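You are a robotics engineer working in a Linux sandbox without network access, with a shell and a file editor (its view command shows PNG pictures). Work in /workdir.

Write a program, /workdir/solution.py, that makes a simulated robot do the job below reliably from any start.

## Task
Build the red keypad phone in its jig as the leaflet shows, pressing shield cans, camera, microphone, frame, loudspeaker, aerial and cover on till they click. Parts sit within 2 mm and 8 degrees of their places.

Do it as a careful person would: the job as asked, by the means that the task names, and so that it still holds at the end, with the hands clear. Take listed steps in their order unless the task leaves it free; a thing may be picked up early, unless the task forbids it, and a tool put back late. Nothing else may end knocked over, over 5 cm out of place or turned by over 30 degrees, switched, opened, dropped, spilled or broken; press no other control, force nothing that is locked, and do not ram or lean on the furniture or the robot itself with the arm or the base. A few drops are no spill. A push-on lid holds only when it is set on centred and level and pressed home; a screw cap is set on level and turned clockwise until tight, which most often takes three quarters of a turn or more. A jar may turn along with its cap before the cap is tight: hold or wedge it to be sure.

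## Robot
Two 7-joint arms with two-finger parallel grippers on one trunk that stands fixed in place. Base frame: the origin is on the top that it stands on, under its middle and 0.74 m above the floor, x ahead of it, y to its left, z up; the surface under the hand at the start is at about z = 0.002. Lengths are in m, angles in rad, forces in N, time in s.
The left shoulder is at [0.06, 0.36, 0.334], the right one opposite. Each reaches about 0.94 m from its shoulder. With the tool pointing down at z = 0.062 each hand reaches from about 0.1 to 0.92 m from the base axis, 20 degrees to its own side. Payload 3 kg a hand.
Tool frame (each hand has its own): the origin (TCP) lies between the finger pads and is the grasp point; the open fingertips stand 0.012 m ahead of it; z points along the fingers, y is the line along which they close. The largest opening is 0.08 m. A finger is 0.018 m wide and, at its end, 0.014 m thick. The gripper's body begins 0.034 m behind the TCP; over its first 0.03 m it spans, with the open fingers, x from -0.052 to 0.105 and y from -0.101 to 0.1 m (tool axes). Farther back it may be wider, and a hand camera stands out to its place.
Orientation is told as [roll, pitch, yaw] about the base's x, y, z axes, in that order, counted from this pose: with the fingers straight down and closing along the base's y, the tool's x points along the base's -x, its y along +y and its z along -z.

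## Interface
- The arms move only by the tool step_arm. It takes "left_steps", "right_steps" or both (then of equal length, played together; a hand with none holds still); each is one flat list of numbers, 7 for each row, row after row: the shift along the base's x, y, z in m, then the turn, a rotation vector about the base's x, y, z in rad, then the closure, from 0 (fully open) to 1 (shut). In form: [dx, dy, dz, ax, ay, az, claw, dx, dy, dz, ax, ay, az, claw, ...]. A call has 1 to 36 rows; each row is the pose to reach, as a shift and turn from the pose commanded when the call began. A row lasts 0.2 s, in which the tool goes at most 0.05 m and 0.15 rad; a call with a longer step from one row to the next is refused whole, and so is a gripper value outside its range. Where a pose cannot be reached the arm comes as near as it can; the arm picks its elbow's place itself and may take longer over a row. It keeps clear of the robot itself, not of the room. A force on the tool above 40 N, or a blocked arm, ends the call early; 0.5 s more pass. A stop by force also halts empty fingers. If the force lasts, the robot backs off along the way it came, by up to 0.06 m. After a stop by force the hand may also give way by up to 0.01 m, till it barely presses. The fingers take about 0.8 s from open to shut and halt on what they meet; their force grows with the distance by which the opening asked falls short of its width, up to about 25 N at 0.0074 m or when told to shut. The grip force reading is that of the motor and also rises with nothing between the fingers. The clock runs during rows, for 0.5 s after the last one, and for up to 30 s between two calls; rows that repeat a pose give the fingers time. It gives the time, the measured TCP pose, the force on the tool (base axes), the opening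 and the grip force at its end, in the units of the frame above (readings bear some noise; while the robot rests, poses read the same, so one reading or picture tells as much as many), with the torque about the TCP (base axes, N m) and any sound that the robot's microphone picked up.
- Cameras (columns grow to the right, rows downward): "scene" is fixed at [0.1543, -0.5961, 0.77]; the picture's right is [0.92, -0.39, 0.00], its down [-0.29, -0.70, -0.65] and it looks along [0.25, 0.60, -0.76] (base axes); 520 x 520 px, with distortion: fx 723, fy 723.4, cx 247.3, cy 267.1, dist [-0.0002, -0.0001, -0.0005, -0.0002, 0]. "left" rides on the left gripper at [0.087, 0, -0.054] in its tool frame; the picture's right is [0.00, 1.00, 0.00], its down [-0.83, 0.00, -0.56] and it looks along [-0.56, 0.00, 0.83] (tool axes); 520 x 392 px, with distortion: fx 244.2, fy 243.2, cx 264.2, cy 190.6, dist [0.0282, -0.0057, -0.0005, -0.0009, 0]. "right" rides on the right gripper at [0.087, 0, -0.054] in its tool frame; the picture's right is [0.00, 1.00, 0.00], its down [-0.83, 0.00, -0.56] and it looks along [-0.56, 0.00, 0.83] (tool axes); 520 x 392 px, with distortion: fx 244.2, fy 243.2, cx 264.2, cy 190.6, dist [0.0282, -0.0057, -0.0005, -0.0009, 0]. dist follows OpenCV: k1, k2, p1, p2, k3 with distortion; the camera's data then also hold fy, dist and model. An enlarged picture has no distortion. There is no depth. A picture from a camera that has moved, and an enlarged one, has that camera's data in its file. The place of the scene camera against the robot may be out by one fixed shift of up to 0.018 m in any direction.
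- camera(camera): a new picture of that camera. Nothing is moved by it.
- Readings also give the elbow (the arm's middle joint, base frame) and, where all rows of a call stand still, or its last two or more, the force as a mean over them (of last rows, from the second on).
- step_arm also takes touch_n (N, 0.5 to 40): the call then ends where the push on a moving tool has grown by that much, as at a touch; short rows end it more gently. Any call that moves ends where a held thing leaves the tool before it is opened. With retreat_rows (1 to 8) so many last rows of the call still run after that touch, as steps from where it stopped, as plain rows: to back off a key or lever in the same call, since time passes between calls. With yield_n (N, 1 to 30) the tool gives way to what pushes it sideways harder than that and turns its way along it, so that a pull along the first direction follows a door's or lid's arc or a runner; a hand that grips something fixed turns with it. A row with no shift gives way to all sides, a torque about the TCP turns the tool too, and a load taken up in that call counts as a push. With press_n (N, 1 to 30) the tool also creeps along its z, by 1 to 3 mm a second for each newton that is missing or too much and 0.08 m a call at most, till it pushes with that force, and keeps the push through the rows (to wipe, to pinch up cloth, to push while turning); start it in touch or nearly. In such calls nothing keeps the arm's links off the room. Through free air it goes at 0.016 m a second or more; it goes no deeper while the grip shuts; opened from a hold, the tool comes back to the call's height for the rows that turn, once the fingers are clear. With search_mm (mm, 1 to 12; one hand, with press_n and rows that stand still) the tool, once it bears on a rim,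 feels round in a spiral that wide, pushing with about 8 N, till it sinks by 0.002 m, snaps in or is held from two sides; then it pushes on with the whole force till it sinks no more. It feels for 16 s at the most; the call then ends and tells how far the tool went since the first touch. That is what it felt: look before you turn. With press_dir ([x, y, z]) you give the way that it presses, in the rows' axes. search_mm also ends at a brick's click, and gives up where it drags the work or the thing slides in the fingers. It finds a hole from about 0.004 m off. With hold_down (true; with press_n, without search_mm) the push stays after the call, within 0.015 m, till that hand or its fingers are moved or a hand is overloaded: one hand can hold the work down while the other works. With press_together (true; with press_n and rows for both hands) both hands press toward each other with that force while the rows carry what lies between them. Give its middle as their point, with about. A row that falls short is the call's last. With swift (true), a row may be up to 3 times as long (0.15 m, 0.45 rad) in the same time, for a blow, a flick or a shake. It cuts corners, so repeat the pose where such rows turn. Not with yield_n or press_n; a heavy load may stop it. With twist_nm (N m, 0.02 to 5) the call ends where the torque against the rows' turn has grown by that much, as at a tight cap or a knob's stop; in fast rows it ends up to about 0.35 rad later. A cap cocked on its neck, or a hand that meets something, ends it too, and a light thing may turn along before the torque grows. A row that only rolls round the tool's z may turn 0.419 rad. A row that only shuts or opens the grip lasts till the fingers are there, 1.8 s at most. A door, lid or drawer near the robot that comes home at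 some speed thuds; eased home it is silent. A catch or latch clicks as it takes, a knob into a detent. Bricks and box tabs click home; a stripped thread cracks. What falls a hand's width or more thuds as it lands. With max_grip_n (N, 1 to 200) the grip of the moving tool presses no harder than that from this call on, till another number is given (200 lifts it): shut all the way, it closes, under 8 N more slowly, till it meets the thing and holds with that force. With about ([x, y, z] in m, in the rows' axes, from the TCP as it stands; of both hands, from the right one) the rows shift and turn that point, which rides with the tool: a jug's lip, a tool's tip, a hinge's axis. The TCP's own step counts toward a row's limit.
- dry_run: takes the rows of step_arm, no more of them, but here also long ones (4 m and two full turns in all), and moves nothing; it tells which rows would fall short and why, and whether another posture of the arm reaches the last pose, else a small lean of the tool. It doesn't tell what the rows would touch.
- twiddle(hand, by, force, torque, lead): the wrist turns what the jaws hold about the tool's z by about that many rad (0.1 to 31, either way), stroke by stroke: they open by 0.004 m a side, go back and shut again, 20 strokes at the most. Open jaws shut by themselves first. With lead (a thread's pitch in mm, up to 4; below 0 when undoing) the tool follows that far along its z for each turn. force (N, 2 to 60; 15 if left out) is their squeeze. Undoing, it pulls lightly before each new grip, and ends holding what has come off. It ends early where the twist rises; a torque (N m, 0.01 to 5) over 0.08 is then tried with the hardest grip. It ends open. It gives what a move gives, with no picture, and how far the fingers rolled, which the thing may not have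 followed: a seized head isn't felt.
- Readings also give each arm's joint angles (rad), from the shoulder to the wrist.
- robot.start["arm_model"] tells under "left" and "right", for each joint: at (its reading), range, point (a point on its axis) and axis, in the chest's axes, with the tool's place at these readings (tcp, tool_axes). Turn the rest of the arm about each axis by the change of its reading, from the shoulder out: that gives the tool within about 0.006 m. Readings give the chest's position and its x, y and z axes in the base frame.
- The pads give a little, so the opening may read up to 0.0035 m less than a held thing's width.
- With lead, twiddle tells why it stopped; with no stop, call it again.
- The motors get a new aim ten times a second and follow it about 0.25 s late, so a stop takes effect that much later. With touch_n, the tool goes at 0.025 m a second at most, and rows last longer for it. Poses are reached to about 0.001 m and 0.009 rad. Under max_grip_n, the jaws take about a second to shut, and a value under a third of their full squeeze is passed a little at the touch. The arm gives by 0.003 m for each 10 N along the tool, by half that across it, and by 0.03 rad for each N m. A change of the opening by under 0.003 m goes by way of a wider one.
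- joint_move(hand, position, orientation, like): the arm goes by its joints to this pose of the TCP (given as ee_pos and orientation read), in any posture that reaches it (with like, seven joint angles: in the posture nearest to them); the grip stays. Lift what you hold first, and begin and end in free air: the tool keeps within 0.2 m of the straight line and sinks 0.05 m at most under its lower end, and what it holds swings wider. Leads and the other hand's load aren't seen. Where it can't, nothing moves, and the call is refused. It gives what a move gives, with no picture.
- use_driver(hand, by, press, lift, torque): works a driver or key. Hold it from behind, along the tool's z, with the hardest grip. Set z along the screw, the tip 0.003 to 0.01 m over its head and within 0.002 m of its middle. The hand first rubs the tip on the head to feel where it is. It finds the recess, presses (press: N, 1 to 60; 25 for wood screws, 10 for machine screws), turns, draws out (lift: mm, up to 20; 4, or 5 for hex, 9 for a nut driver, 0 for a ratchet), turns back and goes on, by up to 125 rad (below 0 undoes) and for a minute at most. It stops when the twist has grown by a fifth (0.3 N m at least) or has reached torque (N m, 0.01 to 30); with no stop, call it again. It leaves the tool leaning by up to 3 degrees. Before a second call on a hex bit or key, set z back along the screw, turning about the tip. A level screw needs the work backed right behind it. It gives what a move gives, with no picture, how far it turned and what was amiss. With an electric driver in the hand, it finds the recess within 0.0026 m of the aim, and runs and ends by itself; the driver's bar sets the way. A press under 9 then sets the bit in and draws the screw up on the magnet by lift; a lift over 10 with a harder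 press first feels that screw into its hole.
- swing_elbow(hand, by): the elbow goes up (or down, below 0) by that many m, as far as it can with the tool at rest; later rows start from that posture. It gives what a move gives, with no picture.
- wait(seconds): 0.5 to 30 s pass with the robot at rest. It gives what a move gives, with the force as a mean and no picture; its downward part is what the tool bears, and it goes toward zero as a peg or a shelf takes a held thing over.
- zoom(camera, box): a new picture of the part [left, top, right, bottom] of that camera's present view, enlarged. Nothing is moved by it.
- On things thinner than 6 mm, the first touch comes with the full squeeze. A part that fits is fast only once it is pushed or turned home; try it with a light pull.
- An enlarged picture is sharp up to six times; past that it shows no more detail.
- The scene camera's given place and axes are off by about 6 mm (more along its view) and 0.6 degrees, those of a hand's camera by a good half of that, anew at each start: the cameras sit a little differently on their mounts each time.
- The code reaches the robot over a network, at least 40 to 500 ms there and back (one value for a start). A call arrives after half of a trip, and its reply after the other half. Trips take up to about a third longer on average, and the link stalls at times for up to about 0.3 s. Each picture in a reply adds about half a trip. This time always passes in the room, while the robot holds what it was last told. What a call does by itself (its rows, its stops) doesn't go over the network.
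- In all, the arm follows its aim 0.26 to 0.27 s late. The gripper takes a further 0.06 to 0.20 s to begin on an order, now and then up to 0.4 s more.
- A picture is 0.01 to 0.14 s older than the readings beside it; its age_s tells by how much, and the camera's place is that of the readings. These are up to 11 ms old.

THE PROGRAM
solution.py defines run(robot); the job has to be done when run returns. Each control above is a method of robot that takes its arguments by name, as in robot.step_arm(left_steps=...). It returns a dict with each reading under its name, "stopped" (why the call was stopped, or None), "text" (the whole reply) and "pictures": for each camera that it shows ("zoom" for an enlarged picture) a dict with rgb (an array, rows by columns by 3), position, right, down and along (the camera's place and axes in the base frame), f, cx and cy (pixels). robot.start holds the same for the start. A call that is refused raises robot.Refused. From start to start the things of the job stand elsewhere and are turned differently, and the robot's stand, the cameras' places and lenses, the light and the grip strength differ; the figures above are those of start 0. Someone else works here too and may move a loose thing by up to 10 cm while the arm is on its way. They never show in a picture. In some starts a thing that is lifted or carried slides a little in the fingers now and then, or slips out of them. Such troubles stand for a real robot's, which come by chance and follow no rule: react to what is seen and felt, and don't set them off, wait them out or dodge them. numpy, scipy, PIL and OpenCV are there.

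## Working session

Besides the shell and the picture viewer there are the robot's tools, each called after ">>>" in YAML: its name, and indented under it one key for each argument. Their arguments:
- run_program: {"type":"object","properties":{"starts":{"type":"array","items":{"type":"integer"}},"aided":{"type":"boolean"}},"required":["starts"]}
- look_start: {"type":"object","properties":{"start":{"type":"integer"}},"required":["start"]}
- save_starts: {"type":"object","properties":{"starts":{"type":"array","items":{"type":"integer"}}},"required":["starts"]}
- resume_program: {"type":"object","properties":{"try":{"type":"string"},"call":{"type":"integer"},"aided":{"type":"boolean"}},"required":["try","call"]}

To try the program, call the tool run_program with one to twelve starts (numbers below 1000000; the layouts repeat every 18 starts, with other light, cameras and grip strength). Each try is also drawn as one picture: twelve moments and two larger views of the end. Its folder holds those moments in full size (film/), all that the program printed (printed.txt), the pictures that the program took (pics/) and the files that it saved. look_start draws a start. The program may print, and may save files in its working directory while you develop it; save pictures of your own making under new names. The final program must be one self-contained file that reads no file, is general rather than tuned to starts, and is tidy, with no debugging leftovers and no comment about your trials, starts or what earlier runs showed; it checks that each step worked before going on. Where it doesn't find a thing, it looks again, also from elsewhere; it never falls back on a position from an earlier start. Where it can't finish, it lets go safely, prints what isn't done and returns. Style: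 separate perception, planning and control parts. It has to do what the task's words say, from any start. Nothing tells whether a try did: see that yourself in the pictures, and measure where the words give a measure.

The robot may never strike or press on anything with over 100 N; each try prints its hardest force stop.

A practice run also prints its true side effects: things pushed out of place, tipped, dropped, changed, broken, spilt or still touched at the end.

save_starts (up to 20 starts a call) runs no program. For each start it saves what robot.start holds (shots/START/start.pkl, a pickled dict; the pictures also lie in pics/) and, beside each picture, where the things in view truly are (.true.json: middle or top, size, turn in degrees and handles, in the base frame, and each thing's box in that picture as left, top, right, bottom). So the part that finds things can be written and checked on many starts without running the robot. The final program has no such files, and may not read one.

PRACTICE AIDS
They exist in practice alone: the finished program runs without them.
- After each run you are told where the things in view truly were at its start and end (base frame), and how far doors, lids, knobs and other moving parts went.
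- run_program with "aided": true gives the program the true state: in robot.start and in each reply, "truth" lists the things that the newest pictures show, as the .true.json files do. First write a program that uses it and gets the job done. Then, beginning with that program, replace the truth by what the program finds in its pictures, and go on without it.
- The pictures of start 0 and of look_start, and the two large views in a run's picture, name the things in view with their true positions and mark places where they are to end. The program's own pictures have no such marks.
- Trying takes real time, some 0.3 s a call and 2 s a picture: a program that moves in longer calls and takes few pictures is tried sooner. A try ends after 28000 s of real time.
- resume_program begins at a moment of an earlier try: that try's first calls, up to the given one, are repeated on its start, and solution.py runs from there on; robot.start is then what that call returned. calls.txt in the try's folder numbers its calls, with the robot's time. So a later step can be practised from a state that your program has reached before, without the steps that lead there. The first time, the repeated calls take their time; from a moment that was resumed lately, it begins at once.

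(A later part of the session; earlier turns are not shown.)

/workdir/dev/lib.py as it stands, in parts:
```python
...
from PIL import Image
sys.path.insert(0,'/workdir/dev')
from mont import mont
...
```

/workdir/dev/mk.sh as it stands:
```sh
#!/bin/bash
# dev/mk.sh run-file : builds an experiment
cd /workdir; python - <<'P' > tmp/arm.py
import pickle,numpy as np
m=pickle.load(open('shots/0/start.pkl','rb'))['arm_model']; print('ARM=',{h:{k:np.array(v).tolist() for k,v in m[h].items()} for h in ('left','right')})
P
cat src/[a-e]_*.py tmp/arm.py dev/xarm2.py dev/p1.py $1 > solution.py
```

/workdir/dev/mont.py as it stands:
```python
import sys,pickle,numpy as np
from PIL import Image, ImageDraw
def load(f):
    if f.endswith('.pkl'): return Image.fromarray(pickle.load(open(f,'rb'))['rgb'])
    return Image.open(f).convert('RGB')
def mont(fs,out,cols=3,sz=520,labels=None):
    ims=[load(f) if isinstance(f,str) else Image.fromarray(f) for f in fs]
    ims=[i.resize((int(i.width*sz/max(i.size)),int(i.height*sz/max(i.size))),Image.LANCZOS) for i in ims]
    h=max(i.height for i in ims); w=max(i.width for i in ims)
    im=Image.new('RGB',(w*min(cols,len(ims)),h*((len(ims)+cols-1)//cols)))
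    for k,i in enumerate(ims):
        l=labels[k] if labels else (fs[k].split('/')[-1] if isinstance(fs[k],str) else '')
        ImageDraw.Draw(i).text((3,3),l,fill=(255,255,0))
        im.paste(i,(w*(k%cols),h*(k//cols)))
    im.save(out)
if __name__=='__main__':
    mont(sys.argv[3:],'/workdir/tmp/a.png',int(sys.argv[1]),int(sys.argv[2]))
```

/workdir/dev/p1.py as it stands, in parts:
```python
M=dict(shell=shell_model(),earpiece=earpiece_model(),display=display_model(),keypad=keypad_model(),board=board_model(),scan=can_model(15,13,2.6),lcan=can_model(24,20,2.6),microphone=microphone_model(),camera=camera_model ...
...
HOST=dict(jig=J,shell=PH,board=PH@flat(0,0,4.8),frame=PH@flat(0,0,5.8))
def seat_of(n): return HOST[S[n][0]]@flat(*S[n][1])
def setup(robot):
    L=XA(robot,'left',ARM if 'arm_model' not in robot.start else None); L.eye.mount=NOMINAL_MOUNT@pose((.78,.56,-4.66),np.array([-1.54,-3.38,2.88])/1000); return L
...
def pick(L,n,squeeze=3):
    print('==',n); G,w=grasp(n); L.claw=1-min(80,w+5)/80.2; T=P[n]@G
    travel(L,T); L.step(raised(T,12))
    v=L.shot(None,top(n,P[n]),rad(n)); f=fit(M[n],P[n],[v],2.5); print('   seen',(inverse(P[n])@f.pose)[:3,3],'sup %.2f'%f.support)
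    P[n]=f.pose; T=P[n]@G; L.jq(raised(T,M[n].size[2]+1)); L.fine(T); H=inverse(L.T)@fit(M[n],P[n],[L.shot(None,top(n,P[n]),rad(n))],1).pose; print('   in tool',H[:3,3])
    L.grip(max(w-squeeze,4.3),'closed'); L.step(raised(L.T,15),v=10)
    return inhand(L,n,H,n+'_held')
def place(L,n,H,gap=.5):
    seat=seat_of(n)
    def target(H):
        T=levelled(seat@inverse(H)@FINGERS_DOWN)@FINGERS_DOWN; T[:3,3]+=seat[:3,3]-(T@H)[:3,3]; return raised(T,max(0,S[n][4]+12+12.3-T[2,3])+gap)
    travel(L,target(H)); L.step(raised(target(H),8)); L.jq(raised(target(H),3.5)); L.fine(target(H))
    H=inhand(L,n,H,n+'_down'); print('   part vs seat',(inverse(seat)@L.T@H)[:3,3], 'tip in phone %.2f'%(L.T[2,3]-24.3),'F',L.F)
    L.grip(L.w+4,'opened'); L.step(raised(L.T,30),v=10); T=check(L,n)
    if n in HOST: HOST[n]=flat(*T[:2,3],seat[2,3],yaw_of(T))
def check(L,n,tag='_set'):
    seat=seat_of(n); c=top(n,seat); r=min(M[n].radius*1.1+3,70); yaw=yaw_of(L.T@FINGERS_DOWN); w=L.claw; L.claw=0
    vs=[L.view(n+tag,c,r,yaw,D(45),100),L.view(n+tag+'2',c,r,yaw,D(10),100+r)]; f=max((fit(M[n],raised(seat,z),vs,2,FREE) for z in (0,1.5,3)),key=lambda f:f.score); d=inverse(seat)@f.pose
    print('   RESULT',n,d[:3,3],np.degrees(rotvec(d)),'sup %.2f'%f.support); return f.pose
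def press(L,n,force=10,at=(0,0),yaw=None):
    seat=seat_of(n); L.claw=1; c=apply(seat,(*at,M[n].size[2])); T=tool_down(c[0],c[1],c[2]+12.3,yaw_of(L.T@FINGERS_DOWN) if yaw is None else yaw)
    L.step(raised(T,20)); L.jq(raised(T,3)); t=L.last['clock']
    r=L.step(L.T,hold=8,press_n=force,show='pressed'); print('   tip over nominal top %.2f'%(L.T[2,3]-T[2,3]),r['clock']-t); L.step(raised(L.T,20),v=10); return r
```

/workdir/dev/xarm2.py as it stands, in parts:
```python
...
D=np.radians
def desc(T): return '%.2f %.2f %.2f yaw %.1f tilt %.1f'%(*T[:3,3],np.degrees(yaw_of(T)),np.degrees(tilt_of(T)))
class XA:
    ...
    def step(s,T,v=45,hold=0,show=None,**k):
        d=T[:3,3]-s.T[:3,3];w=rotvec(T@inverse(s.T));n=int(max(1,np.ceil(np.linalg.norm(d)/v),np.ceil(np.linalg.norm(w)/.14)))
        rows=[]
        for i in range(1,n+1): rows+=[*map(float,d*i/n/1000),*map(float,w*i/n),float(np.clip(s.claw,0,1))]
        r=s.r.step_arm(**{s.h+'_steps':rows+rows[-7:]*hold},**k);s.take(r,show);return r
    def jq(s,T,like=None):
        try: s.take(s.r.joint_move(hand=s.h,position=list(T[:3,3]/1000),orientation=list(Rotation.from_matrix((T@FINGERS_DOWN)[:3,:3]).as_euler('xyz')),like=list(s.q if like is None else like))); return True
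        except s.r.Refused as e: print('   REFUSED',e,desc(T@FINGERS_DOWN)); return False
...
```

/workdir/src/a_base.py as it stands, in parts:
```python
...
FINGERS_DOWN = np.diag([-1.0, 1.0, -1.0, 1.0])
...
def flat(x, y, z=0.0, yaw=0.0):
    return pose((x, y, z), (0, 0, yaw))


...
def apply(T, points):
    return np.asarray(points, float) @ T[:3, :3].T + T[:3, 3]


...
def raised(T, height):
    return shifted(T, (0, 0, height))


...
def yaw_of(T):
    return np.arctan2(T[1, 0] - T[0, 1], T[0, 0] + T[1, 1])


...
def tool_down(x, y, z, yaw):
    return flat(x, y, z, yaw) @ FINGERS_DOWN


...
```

View /workdir/start0/pics/000_scene.png

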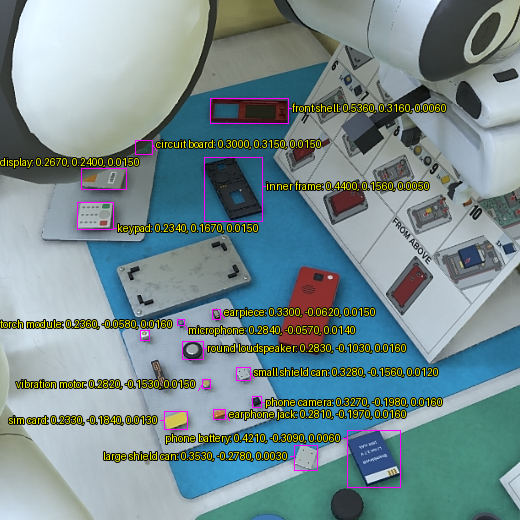

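```bash
cd /workdir && cat > tmp/r.py <<'E'
def host(L,n,z):
    T=check(L,n,'_host'); HOST[n]=flat(*T[:2,3],z,yaw_of(T)); print('  HOST',n,desc(T))
def run(robot):
    L=setup(robot)
    HOST['shell']=flat(315.3,19.8,12,D(-90)); HOST['board']=flat(314.89,20.37,16.8,D(-89.9))
    host(L,'board',17.0)
    for n in ('lcan','microphone','camera'):
        place(L,n,pick(L,n))
        press(L,n,10); check(L,n)
    host(L,'board',17.0)
    place(L,'frame',pick(L,'frame'))
    print({k:desc(v) for k,v in HOST.items()})
E
dev/mk.sh tmp/r.py
```

```text
(no output)
```

>>> resume_program:
  try: "runs/017_start0"
  call: 181
  aided: true

```text
start 0: the program ran to its end; ended at 283 s after 182 calls; force stops 0; side effects: none; picture: runs/018_start0/film.png
truly, at the start (base frame, m): front shell middle [0.536, 0.316, 0.006], turned -115.0 degrees; keypad middle [0.234, 0.167, 0.015], turned -111.0 degrees; display middle [0.267, 0.24, 0.015], turned -118.0 degrees; earpiece middle [0.33, -0.062, 0.015], turned -91.0 degrees; circuit board middle [0.3, 0.315, 0.015], turned -112.0 degrees; vibration motor middle [0.282, -0.153, 0.015], turned -91.0 degrees; earphone jack middle [0.281, -0.197, 0.016], turned -91.0 degrees; torch module middle [0.236, -0.058, 0.016], turned -91.0 degrees; sim card middle [0.233, -0.184, 0.013], turned -91.0 degrees; phone battery middle [0.421, -0.309, 0.006], turned 176.0 degrees; large shield can middle [0.353, -0.278, 0.003], turned -134.0 degrees; small shield can middle [0.328, -0.156, 0.012], turned -91.0 degrees; phone camera middle [0.327, -0.198, 0.016], turned -91.0 degrees; microphone middle [0.284, -0.057, 0.014], turned -91.0 degrees; inner frame middle [0.44, 0.156, 0.005], turned -2.0 degrees; round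 loudspeaker middle [0.283, -0.103, 0.016], turned -91.0 degrees
truly, at the end (base frame, m): front shell middle [0.315, 0.02, 0.016], turned -90.0 degrees; circuit board middle [0.315, 0.02, 0.019], turned -90.0 degrees; vibration motor middle [0.282, -0.153, 0.015], turned -91.0 degrees; earphone jack middle [0.281, -0.197, 0.016], turned -91.0 degrees; torch module middle [0.236, -0.058, 0.016], turned -91.0 degrees; sim card middle [0.233, -0.184, 0.013], turned -91.0 degrees; phone battery middle [0.421, -0.309, 0.006], turned 176.0 degrees; phone camera middle [0.365, 0.019, 0.021], turned -88.0 degrees; inner frame middle [0.315, 0.019, 0.023], turned -90.0 degrees; round loudspeaker middle [0.283, -0.103, 0.016], turned -91.0 degrees; aerial middle [0.235, -0.12, 0.015], turned -91.0 degrees; back cover middle [0.447, -0.096, 0.008], turned -39.0 degrees; small parts mat middle [0.283, -0.127, 0.008], turned -91.0 degrees; leaflet middle [0.63, -0.014, 0.135], turned -87.0 degrees; ribbed parts mat middle [0.267, 0.24, 0.008], turned -114.0 degrees; pillar middle [0.395, -0.445, 0.086], turned -90.0 degrees
  0.7   0.52] [0.2  0.19 0.29] sup 0.86
== microphone
   seen [-0.09  0.13 -0.  ] sup 0.92
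   fine 1 [0.13 0.29 0.04] [-0.   -0.09  0.07]
   in tool [ 4.99 -0.28 12.33]
   closed   tip 13.40 xy [289.3 -56.4] F [-0.4 -0.2 -0.5] w 6.40 g 6.9
   in hand [-0.72  0.01  1.4 ] [-4.06 -2.36 -0.09] sup 0.64
   fine 2 [-0.17 -0.14 -0.22] [ 0.19  0.02 -0.1 ]
   in hand [ 0.3  -0.03  0.51] [ 1.42 -6.6   3.77] sup 0.82
   part vs seat [ 0.38 -0.16  3.77] tip in phone 7.88 F [-1.3 -0.3 -0.4]
   opened   tip 20.40 xy [267.2   3.7] F [-0.6 -2.8 -1.1] w 9.80 g 0.0
   RESULT microphone [-1.04  0.4   1.79] [-0.36 -0.24 -3.22] sup 0.82
   pressed  {'heard': 'snap'} tip 20.50 xy [261.7   4.7] F [-3.1  0.6 13.5] w 0.10 g 19.8
   tip over nominal top -0.10 2.4000000000000057
   RESULT microphone [-1.19  0.49  0.9 ] [ 0.79  0.83 -3.12] sup 0.91
== camera
   seen [ 0.15 -0.74 -0.  ] sup 0.75
   fine 5 [ 0.47 -0.29  0.18] [-0.09  0.09  0.2 ]
   in tool [ 0.11  0.32 13.48]
   closed   tip 14.60 xy [ 327.1 -198.1] F [ 0.4 -0.4  0.4] w 7.70 g 9.6
   in hand [-0.3   0.03  1.21] [-0.73  3.22 -1.82] sup 0.67
   fine 1 [-0.03  0.07  0.04] [-0.09  0.25  0.06]
   in hand [ 0.09  0.01 -0.41] [ 0.67  1.81 -4.15] sup 0.68
   part vs seat [ 0.03 -0.08  2.55] tip in phone 8.94 F [ 0.6 -0.3 -0.1]
   opened   tip 21.10 xy [365.1  18.8] F [ 0.2 -0.4  0.4] w 12.00 g 0.0
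   RESULT camera [0.13 0.42 1.41] [1.62 0.75 1.33] sup 0.82
   pressed  {'heard': 'snap'} tip 23.80 xy [365.4  19.1] F [0.2 1.2 9.9] w 0.00 g 19.3
   tip over nominal top -0.20 2.4000000000000057
   RESULT camera [-0.11  0.    0.68] [ 1.35 -0.09  1.8 ] sup 0.79
   RESULT board [ 0.32 -0.6   0.47] [ 0.01 -0.47 -0.27] sup 0.68
  HOST board 314.70 19.48 17.27 yaw -90.3 tilt 0.5
== frame
   seen [-0.25 -0.24 -0.  ] sup 0.75
   fine 2 [ 0.3  -0.18 -0.29] [ 0.24 -0.12 -0.05]
   in tool [ 0.08  0.19 14.51]
   closed   tip 4.50 xy [440.  155.2] F [ 0.2  0.  -0.4] w 49.50 g 7.3
   in hand [ 0.03  0.24 -0.37] [ 0.44 -0.43 -0.02] sup 0.75
   fine 6 [ 0.05 -0.11  0.56] [-0.23  0.07 -0.07]
   in hand [-0.03 -0.06 -0.01] [-0.    0.15  0.03] sup 0.76
   part vs seat [ 0.14 -0.02  1.05] tip in phone 9.64 F [-0.3  0.3  1.4]
   opened   tip 20.70 xy [314.6  19.3] F [-0.1  0.  -0.4] w 53.40 g 0.0
   RESULT frame [0.1  0.17 1.29] [-0.01 -0.23 -0.  ] sup 0.73
{'jig': '315.07 19.81 2.00 yaw -89.9 tilt 0.0', 'shell': '315.30 19.80 12.00 yaw -90.0 tilt 0.0', 'board': '314.70 19.48 17.00 yaw -90.3 tilt 0.0', 'frame': '314.87 19.38 18.00 yaw -90.3 tilt 0.0'}
```

```bash
cd /workdir && head -16 runs/018_start0/printed.txt; cat > dev/show.py <<'E'
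import sys; sys.path.insert(0,'/workdir/dev')
from lib import *
cols=int(sys.argv[1]); size=int(sys.argv[2]); ims=[]
for f in sys.argv[3:]:
    p=pickle.load(open(f,'rb')); im=np.ascontiguousarray(p['rgb']); im=(255*(im/255.)**.8).astype('u1'); im=cv2.resize(im,(size,size*392//520),interpolation=cv2.INTER_AREA)
    cv2.putText(im,f.split('/')[-1][:-4],(3,14),0,.5,(255,255,0),1); ims.append(im)
while len(ims)%cols: ims.append(ims[0]*0)
Image.fromarray(np.vstack([np.hstack(ims[i:i+cols]) for i in range(0,len(ims),cols)])).save('/workdir/tmp/a.png')
E
python dev/show.py 5 380 runs/018_start0/*.pkl
```

```text
     {'6.02 times; it has an f, cx and cy of its own': ''} tip 66.50 xy [343.  -58.5] F [-0.8  0.1  0.4] w 80.10 g 0.0
   RESULT board [ 0.47 -0.43  0.38] [-0.21 -0.18  0.16] sup 0.81
  HOST board 314.87 19.33 17.18 yaw -89.8 tilt 0.3
== lcan
   seen [0.76 0.13 0.  ] sup 0.65
   fine 3 [ 0.19 -0.26  0.17] [-0.07 -0.05 -0.21]
   in tool [-0.11  0.35 13.27]
   closed   tip 2.90 xy [ 352.9 -278.4] F [ 0.3 -0.9  0.9] w 19.80 g 9.6
   in hand [-0.05  0.08  0.64] [-2.15  3.53 -0.26] sup 0.94
   fine 6 [-0.08 -0.46  0.44] [ 0.11 -0.08  0.  ]
   in hand [-0.03 -0.   -0.07] [-0.19  0.24  0.19] sup 0.92
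   part vs seat [ 0.39 -0.07  2.03] tip in phone 8.43 F [0.1 1.5 1.9]
   opened   tip 20.80 xy [343.7  27.7] F [-0.7 -0.4  3.2] w 23.40 g 0.0
   RESULT lcan [-0.78  0.4   1.29] [0.24 0.41 0.32] sup 0.85
   pressed  {'heard': 'snap'} tip 20.70 xy [344.2  28.2] F [-3.4 -0.1  8.6] w 0.10 g 12.3
   tip over nominal top -0.20 2.3999999999999773
```

View /workdir/tmp/a.png

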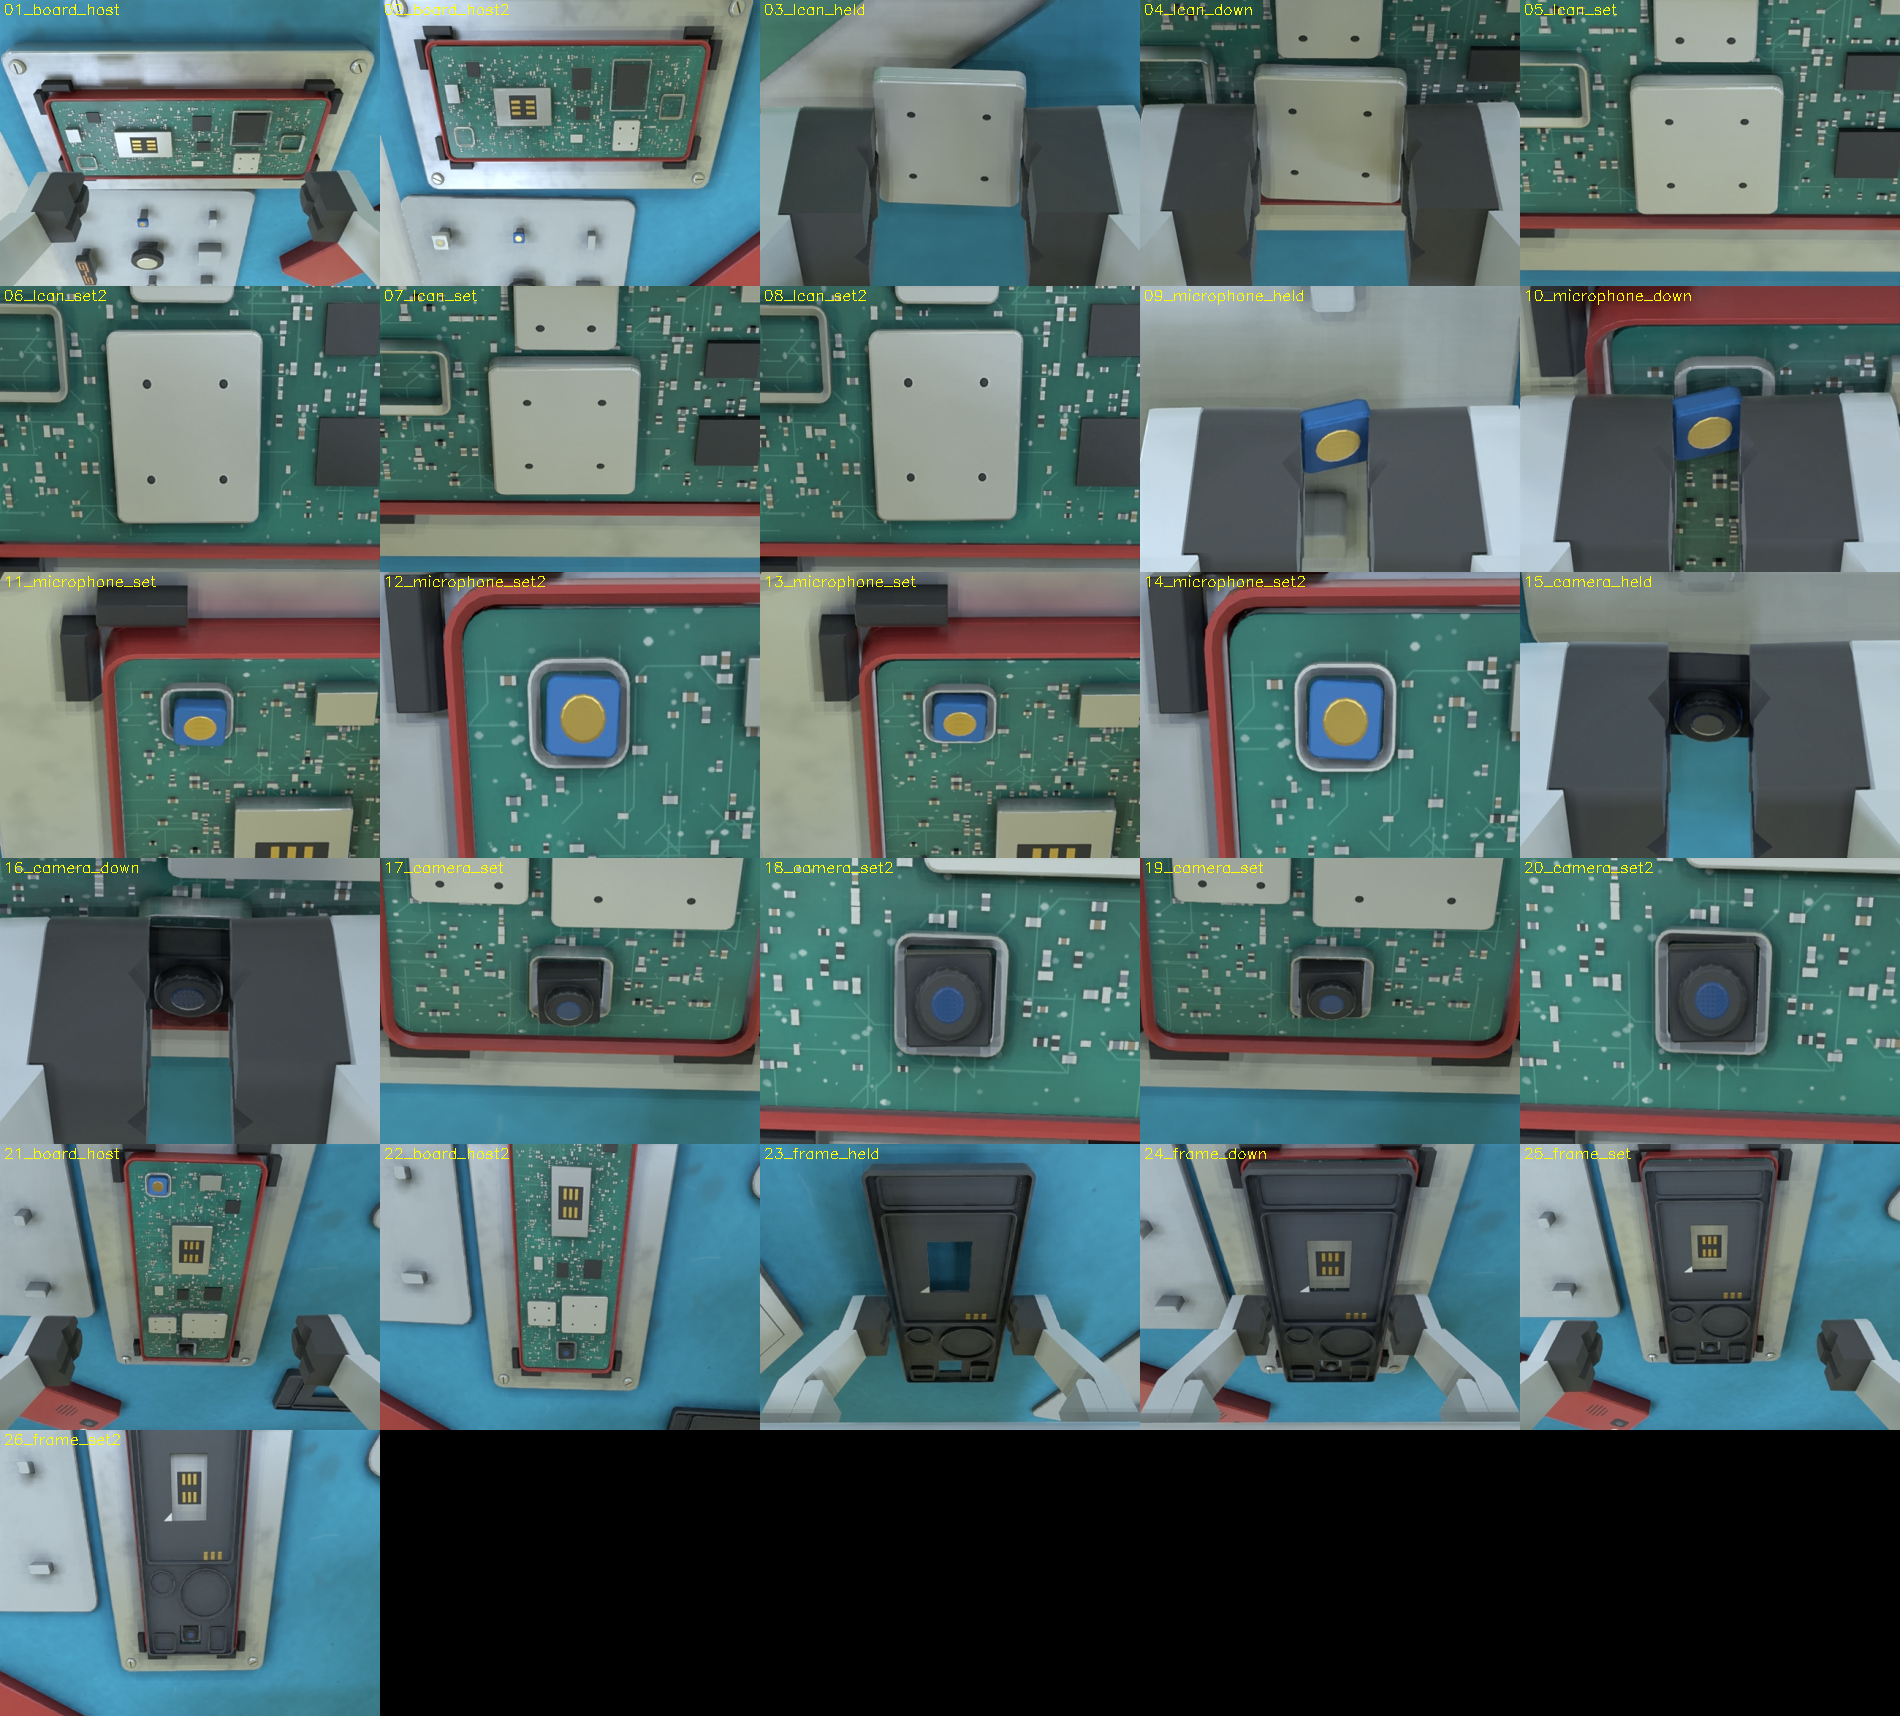

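```bash
cd /workdir
cat > tmp/r.py <<'E'
def host(L,n,z):
    T=check(L,n,'_host'); HOST[n]=flat(*T[:2,3],z,yaw_of(T)); print('  HOST',n,desc(T))
def press2(L,n,forces,at=(0,0),z=None,yaw=None):
    seat=seat_of(n); L.claw=1; c=apply(seat,(*at,M[n].size[2] if z is None else z)); T=tool_down(c[0],c[1],c[2]+12.3,yaw_of(L.T@FINGERS_DOWN) if yaw is None else yaw)
    L.step(raised(T,20)); L.jq(raised(T,3))
    for force in forces:
        r=L.step(L.T,hold=8,press_n=force,show='pressed %d'%force); print('   tip over nominal top %.2f'%(L.T[2,3]-T[2,3]))
        if 'heard' in r: break
    L.step(raised(L.T,20),v=10); return r
def run(robot):
    L=setup(robot)
    HOST['shell']=flat(315.3,19.8,12,D(-90)); HOST['board']=flat(314.7,19.48,17,D(-90.3))
    press2(L,'frame',(5,10,14,18,22,26,30),(0,-1),3.8)
    host(L,'frame',18.1)
    for n in ('aerial','motor','speaker','sim','torch','jack','battery'):
        place(L,n,pick(L,n))
        if n in('aerial','speaker'): press2(L,n,(4,7,10,14,18,22)); check(L,n)
    print({k:desc(v) for k,v in HOST.items()})
E
dev/mk.sh tmp/r.py; tail -1 runs/018_start0/calls.txt
```

```text
363 282.7 s zoom
```

>>> resume_program:
  try: "runs/018_start0"
  call: 363
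  aided: true

```text
start 0: the program ran to its end; ended at 468 s after 249 calls; force stops 0; side effects: none; picture: runs/019_start0/film.png
truly, at the start (base frame, m): front shell middle [0.536, 0.316, 0.006], turned -115.0 degrees; keypad middle [0.234, 0.167, 0.015], turned -111.0 degrees; display middle [0.267, 0.24, 0.015], turned -118.0 degrees; earpiece middle [0.33, -0.062, 0.015], turned -91.0 degrees; circuit board middle [0.3, 0.315, 0.015], turned -112.0 degrees; vibration motor middle [0.282, -0.153, 0.015], turned -91.0 degrees; earphone jack middle [0.281, -0.197, 0.016], turned -91.0 degrees; torch module middle [0.236, -0.058, 0.016], turned -91.0 degrees; sim card middle [0.233, -0.184, 0.013], turned -91.0 degrees; phone battery middle [0.421, -0.309, 0.006], turned 176.0 degrees; large shield can middle [0.353, -0.278, 0.003], turned -134.0 degrees; small shield can middle [0.328, -0.156, 0.012], turned -91.0 degrees; phone camera middle [0.327, -0.198, 0.016], turned -91.0 degrees; microphone middle [0.284, -0.057, 0.014], turned -91.0 degrees; inner frame middle [0.44, 0.156, 0.005], turned -2.0 degrees; round loudspeaker middle [0.283, -0.103, 0.016], turned -91.0 degrees
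truly, at the end (base frame, m): front shell middle [0.315, 0.02, 0.016], turned -90.0 degrees; circuit board middle [0.315, 0.019, 0.019], turned -90.0 degrees; vibration motor middle [0.334, 0.005, 0.024], turned -90.0 degrees; earphone jack middle [0.367, 0.035, 0.025], turned -90.0 degrees; torch module middle [0.369, 0.005, 0.025], turned -90.0 degrees; sim card middle [0.234, -0.179, 0.013], turned -91.0 degrees; phone battery middle [0.296, 0.02, 0.026], turned -90.0 degrees; large shield can middle [0.344, 0.028, 0.02], turned -89.0 degrees; small shield can middle [0.344, 0.006, 0.02], turned -90.0 degrees; phone camera middle [0.365, 0.019, 0.021], turned -88.0 degrees; microphone middle [0.262, 0.005, 0.02], turned -93.0 degrees; inner frame middle [0.315, 0.02, 0.022], turned -90.0 degrees; round loudspeaker middle [0.341, 0.028, 0.025], turned -90.0 degrees; aerial middle [0.26, 0.02, 0.024], turned -90.0 degrees; back cover middle [0.447, -0.096, 0.008], turned -39.0 degrees; small parts mat middle [0.283, -0.127, 0.008], turned -91.0 degrees
0.82
== sim
   seen [ 0.22 -0.23  0.  ] sup 0.82
   fine 1 [ 0.21 -0.31 -0.19] [0.06 0.12 0.24]
   in tool [ 0.23  0.62 11.31]
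   closed   tip 12.40 xy [ 233.6 -184.2] F [-0.4  0.8 -0.6] w 11.80 g 0.4
   in hand [0.71 0.01 1.04] [ 0.84 -0.24  7.  ] sup 0.19
   fine 3 [-0.2  -0.39  0.03] [ 0.15 -0.12 -0.17]
   in hand [-1.18  0.15 -0.41] [-0.1   0.21 -0.35] sup 0.48
   part vs seat [-0.82 -0.02  5.75] tip in phone 12.72 F [-0.4  1.1 -0.2]
   opened   tip 24.80 xy [293.3  19.6] F [ 0.1 -0.2  0.5] w 15.80 g 0.0
   RESULT sim [-0.47 -0.76  4.16] [ 2.34 -3.53 -0.36] sup 0.63
== torch
   seen [ 0.19 -0.44 -0.  ] sup 0.77
   fine 2 [-0.2  -0.06 -0.29] [ 0.08 -0.15 -0.07]
   in tool [-0.27  0.02 14.81]
   closed   tip 16.00 xy [235.3 -58.3] F [-0.3  0.6 -0.2] w 9.30 g 8.5
   in hand [-0.38  0.02  0.46] [-2.37  0.81  3.51] sup 0.74
   fine 5 [-0.43 -0.42  0.21] [-0.04 -0.01  0.14]
   in hand [-0.03  0.    0.07] [0.41 0.43 1.1 ] sup 0.81
   part vs seat [ 0.29 -0.42  1.53] tip in phone 13.42 F [0.5 0.2 0.7]
   opened   tip 25.80 xy [368.2   3.5] F [-0.7  0.9  0.4] w 13.50 g 0.1
   RESULT torch [-1.07 -0.01  0.02] [-0.09 -0.41 -0.61] sup 0.78
== jack
   seen [ 0.41 -0.59 -0.  ] sup 0.81
   fine 2 [-0.11 -0.26  0.14] [-0.24  0.05  0.01]
   in tool [-0.73  0.26 14.94]
   closed   tip 16.20 xy [ 280.6 -197.3] F [-0.2  1.3 -1. ] w 6.70 g 6.1
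   in hand [ 0.    0.01 -0.11] [ 0.16  0.07 -0.1 ] sup 0.76
   fine 5 [-0.03  0.16  0.34] [ 0.32 -0.01 -0.  ]
   in hand [0.11 0.02 0.26] [-2.18 -2.24 -0.34] sup 0.79
   part vs seat [-0.14  0.01  1.16] tip in phone 13.56 F [-0.4  1.5  2.2]
   opened   tip 26.00 xy [366.7  34.2] F [-0.3  0.  -0.1] w 10.40 g 0.0
   RESULT jack [-1.13  0.28  0.13] [0.16 0.13 0.07] sup 0.83
== battery
   seen [0.3  0.26 0.  ] sup 0.87
   fine 2 [-0.16 -0.19  0.07] [-0.1  -0.05  0.07]
   in tool [ 0.34  0.47 15.67]
   closed   tip 5.90 xy [ 420.9 -309.3] F [-0.2  0.2  0.6] w 39.70 g 7.8
   in hand [0.29 0.06 0.01] [ 0.4  -0.37 -0.04] sup 0.84
   fine 2 [-0.05  0.06  0.27] [ 0.3  -0.    0.01]
   in hand [ 0.05 -0.06 -0.05] [-0.18  0.09  0.04] sup 0.87
   part vs seat [-0.08 -0.19  0.73] tip in phone 14.03 F [ 1.1 -1.1 -0.1]
   opened   tip 26.00 xy [296.2  19.3] F [ 0.   0.8 -0.3] w 43.70 g 0.0
   RESULT battery [-0.12 -0.25  0.31] [ 0.71 -0.13 -0.11] sup 0.89
{'jig': '315.07 19.81 2.00 yaw -89.9 tilt 0.0', 'shell': '315.30 19.80 12.00 yaw -90.0 tilt 0.0', 'board': '314.70 19.48 17.00 yaw -90.3 tilt 0.0', 'frame': '315.05 19.61 18.10 yaw -90.0 tilt 0.0'}
```

```bash
cd /workdir && head -60 runs/019_start0/printed.txt; python dev/show.py 6 320 runs/019_start0/*.pkl
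```

```text
     {'1.87 times; it has an f, cx and cy of its own': ''} tip 127.80 xy [370.4  19.1] F [-0.8  0.1  0.4] w 80.20 g 0.0
   pressed 5  {'heard': 'snap'} tip 22.50 xy [313.7  19.6] F [-1.7  1.2  2.8] w 0.10 g 18.3
   tip over nominal top 0.40
   RESULT frame [-0.13  0.35  0.25] [ 0.06 -0.09  0.32] sup 0.73
  HOST frame 315.05 19.61 18.25 yaw -90.0 tilt 0.1
== aerial
   seen [ 0.6   0.14 -0.  ] sup 0.84
   fine 1 [0.17 0.26 0.09] [0.07 0.02 0.06]
   in tool [-0.   -0.   13.99]
   closed   tip 15.50 xy [ 235.  -120.2] F [-0.4  0.7 -0.4] w 8.40 g 17.7
   in hand [0.   0.18 0.33] [-0.27  0.75 -0.35] sup 0.82
   fine 1 [ 0.12  0.05 -0.28] [ 0.11  0.06 -0.05]
   in hand [-0.02  0.02  0.01] [ 0.26 -0.05  0.17] sup 0.80
   part vs seat [-0.09  0.15  1.66] tip in phone 12.92 F [-1.1 -0.5  0.9]
   opened   tip 25.30 xy [260.5  19.6] F [-0.1 -0.2 -0.1] w 12.00 g 0.1
   RESULT aerial [-0.29 -0.05  1.69] [0.46 0.67 0.1 ] sup 0.76
   pressed 4  {'heard': 'snap, pop'} tip 26.40 xy [260.5  19.2] F [-0.5  0.6  3.8] w 0.00 g 19.2
   tip over nominal top 0.10
   RESULT aerial [-0.32 -0.24  0.18] [0.33 0.56 0.01] sup 0.81
== motor
   seen [ 0.68  0.29 -0.  ] sup 0.84
   fine 1 [-0.09 -0.17 -0.25] [-0.08 -0.08 -0.12]
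   in tool [ 0.55 -0.08 12.45]
   closed   tip 13.80 xy [ 282.4 -153.7] F [-0.2 -0.1 -0.1] w 9.20 g 6.0
   in hand [0.03 0.25 0.8 ] [-1.8   0.31 -0.01] sup 0.82
   fine 6 [-0.41 -0.37 -0.31] [ 0.09 -0.03 -0.27]
   in hand [ 0.03  0.01 -0.05] [-0.09 -0.03 -0.  ] sup 0.86
   part vs seat [ 0.37 -0.4   3.69] tip in phone 12.99 F [-0.8  0.1 -0.8]
   opened   tip 25.20 xy [334.4   3.6] F [-0.8  0.   0.9] w 13.20 g 0.1
   RESULT motor [-0.58 -0.68  0.55] [-0.1  -0.22 -0.  ] sup 0.90
== speaker
   seen [0.31 0.24 0.  ] sup 0.82
   fine 1 [-0.04  0.29 -0.25] [ 0.23  0.22 -0.25]
   in tool [-0.09 -0.05 13.65]
   closed   tip 14.80 xy [ 283.  -102.9] F [-0.1 -0.2 -0.1] w 23.40 g 7.3
   in hand [0.07 0.14 0.63] [-2.93  1.08  0.01] sup 0.77
   fine 1 [ 0.02 -0.17 -0.12] [ 0.06  0.08 -0.19]
   in hand [ 0.06  0.01 -0.04] [-0.22 -0.04 -0.01] sup 0.79
   part vs seat [ 0.11 -0.09  1.94] tip in phone 12.59 F [-0.1  0.3 -0.4]
   opened   tip 24.90 xy [340.9  27.8] F [-0.3  0.3  0.2] w 27.20 g 0.1
   RESULT speaker [-0.26 -0.09  1.25] [-0.8  -0.25 -0.  ] sup 0.89
   pressed 4  {'heard': 'snap, snap'} tip 27.70 xy [341.   27.5] F [-0.1  0.8  3.6] w 0.00 g 17.1
   tip over nominal top 0.20
   RESULT speaker [-0.2   0.01  0.58] [-0.07  0.57 -0.  ] sup 0.82
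== sim
   seen [ 0.22 -0.23  0.  ] sup 0.82
   fine 1 [ 0.21 -0.31 -0.19] [0.06 0.12 0.24]
   in tool [ 0.23  0.62 11.31]
   closed   tip 12.40 xy [ 233.6 -184.2] F [-0.4  0.8 -0.6] w 11.80 g 0.4
   in hand [0.71 0.01 1.04] [ 0.84 -0.24  7.  ] sup 0.19
   fine 3 [-0.2  -0.39  0.03] [ 0.15 -0.12 -0.17]
   in hand [-1.18  0.15 -0.41] [-0.1   0.21 -0.35] sup 0.48
   part vs seat [-0.82 -0.02  5.75] tip in phone 12.72 F [-0.4  1.1 -0.2]
   opened   tip 24.80 xy [293.3  19.6] F [ 0.1 -0.2  0.5] w 15.80 g 0.0
   RESULT sim [-0.47 -0.76  4.16] [ 2.34 -3.53 -0.36] sup 0.63
== torch
   seen [ 0.19 -0.44 -0.  ] sup 0.77
   fine 2 [-0.2  -0.06 -0.29] [ 0.08 -0.15 -0.07]
   in tool [-0.27  0.02 14.81]
   closed   tip 16.00 xy [235.3 -58.3] F [-0.3  0.6 -0.2] w 9.30 g 8.5
```

View /workdir/tmp/a.png

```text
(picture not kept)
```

```bash
cd /workdir
sed -n 360,420p runs/019_start0/calls.txt | tr '\n' ';'
```

```text
360 281.3 s step_arm;361 281.4 s zoom;362 282.6 s step_arm;363 282.7 s zoom;364 283.9 s step_arm;365 284.9 s joint_move;366 287.2 s step_arm;367 288.2 s step_arm;368 289.5 s step_arm;369 289.6 s zoom;370 290.8 s step_arm;371 290.8 s zoom;372 292.4 s step_arm;373 295.4 s step_arm;374 296.2 s step_arm;375 296.2 s zoom;376 297.2 s joint_move;377 298.0 s joint_move;378 298.1 s zoom;379 298.2 s zoom;380 299.2 s step_arm;381 300.2 s step_arm;382 300.3 s zoom;383 301.1 s step_arm;384 302.5 s step_arm;385 303.3 s step_arm;386 304.1 s joint_move;387 304.9 s joint_move;388 304.9 s zoom;389 305.0 s zoom;390 306.0 s step_arm;391 307.2 s step_arm;392 308.5 s step_arm;393 308.6 s zoom;394 309.7 s step_arm;395 309.8 s zoom;396 311.4 s step_arm;397 312.2 s joint_move;398 314.6 s step_arm;399 315.6 s step_arm;400 316.9 s step_arm;401 317.0 s zoom;402 318.0 s step_arm;403 318.1 s zoom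;404 319.5 s step_arm;405 320.7 s step_arm;406 321.5 s step_arm;407 321.5 s zoom;408 322.4 s joint_move;409 323.2 s joint_move;410 323.3 s zoom;411 323.4 s zoom;412 324.4 s step_arm;413 325.4 s step_arm;414 325.4 s zoom;415 326.2 s step_arm;416 327.8 s step_arm;417 328.5 s step_arm;418 329.4 s joint_move;419 330.2 s joint_move;420 330.2 s zoom;
```

```bash
cd /workdir && cat >> dev/p1.py <<'E'
def host(L,n,z):
    T=check(L,n,'_host'); HOST[n]=flat(*T[:2,3],z,yaw_of(T)); print('  HOST',n,desc(T))
def press2(L,n,forces,at=(0,0),z=None,yaw=None,stop=True):
    seat=seat_of(n); L.claw=1; c=apply(seat,(*at,M[n].size[2] if z is None else z)); T=tool_down(c[0],c[1],c[2]+12.3,yaw_of(L.T@FINGERS_DOWN) if yaw is None else yaw)
    L.step(raised(T,20)); L.jq(raised(T,3))
    for force in forces:
        r=L.step(L.T,hold=8,press_n=force); print('   press',n,at,force,'heard',r.get('heard'),'F',L.F,'tip over nominal top %.2f'%(L.T[2,3]-T[2,3]))
        if 'heard' in r and stop: break
    r=L.step(raised(L.T,20),v=10); return r
E
cat > tmp/r.py <<'E'
def run(robot):
    L=setup(robot)
    HOST['shell']=flat(315.3,19.8,12,D(-90)); HOST['board']=flat(314.7,19.48,17,D(-90.3)); HOST['frame']=flat(315.05,19.61,18.1,D(-90))
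    for n,at,z,fs in [('aerial',(0,0),None,(3,6,10,15)),('frame',(0,-1),3.8,(5,10,20)),('aerial',(0,0),None,(4,10,20)),('frame',(0,-1),3.8,(5,10)),('frame',(0,58),6.6,(4,10,20)),('frame',(0,-1),3.8,(5,10))]:
        press2(L,n,fs,at,z,D(0),False); check(L,'frame')
E
dev/mk.sh tmp/r.py
```

```text
(no output)
```

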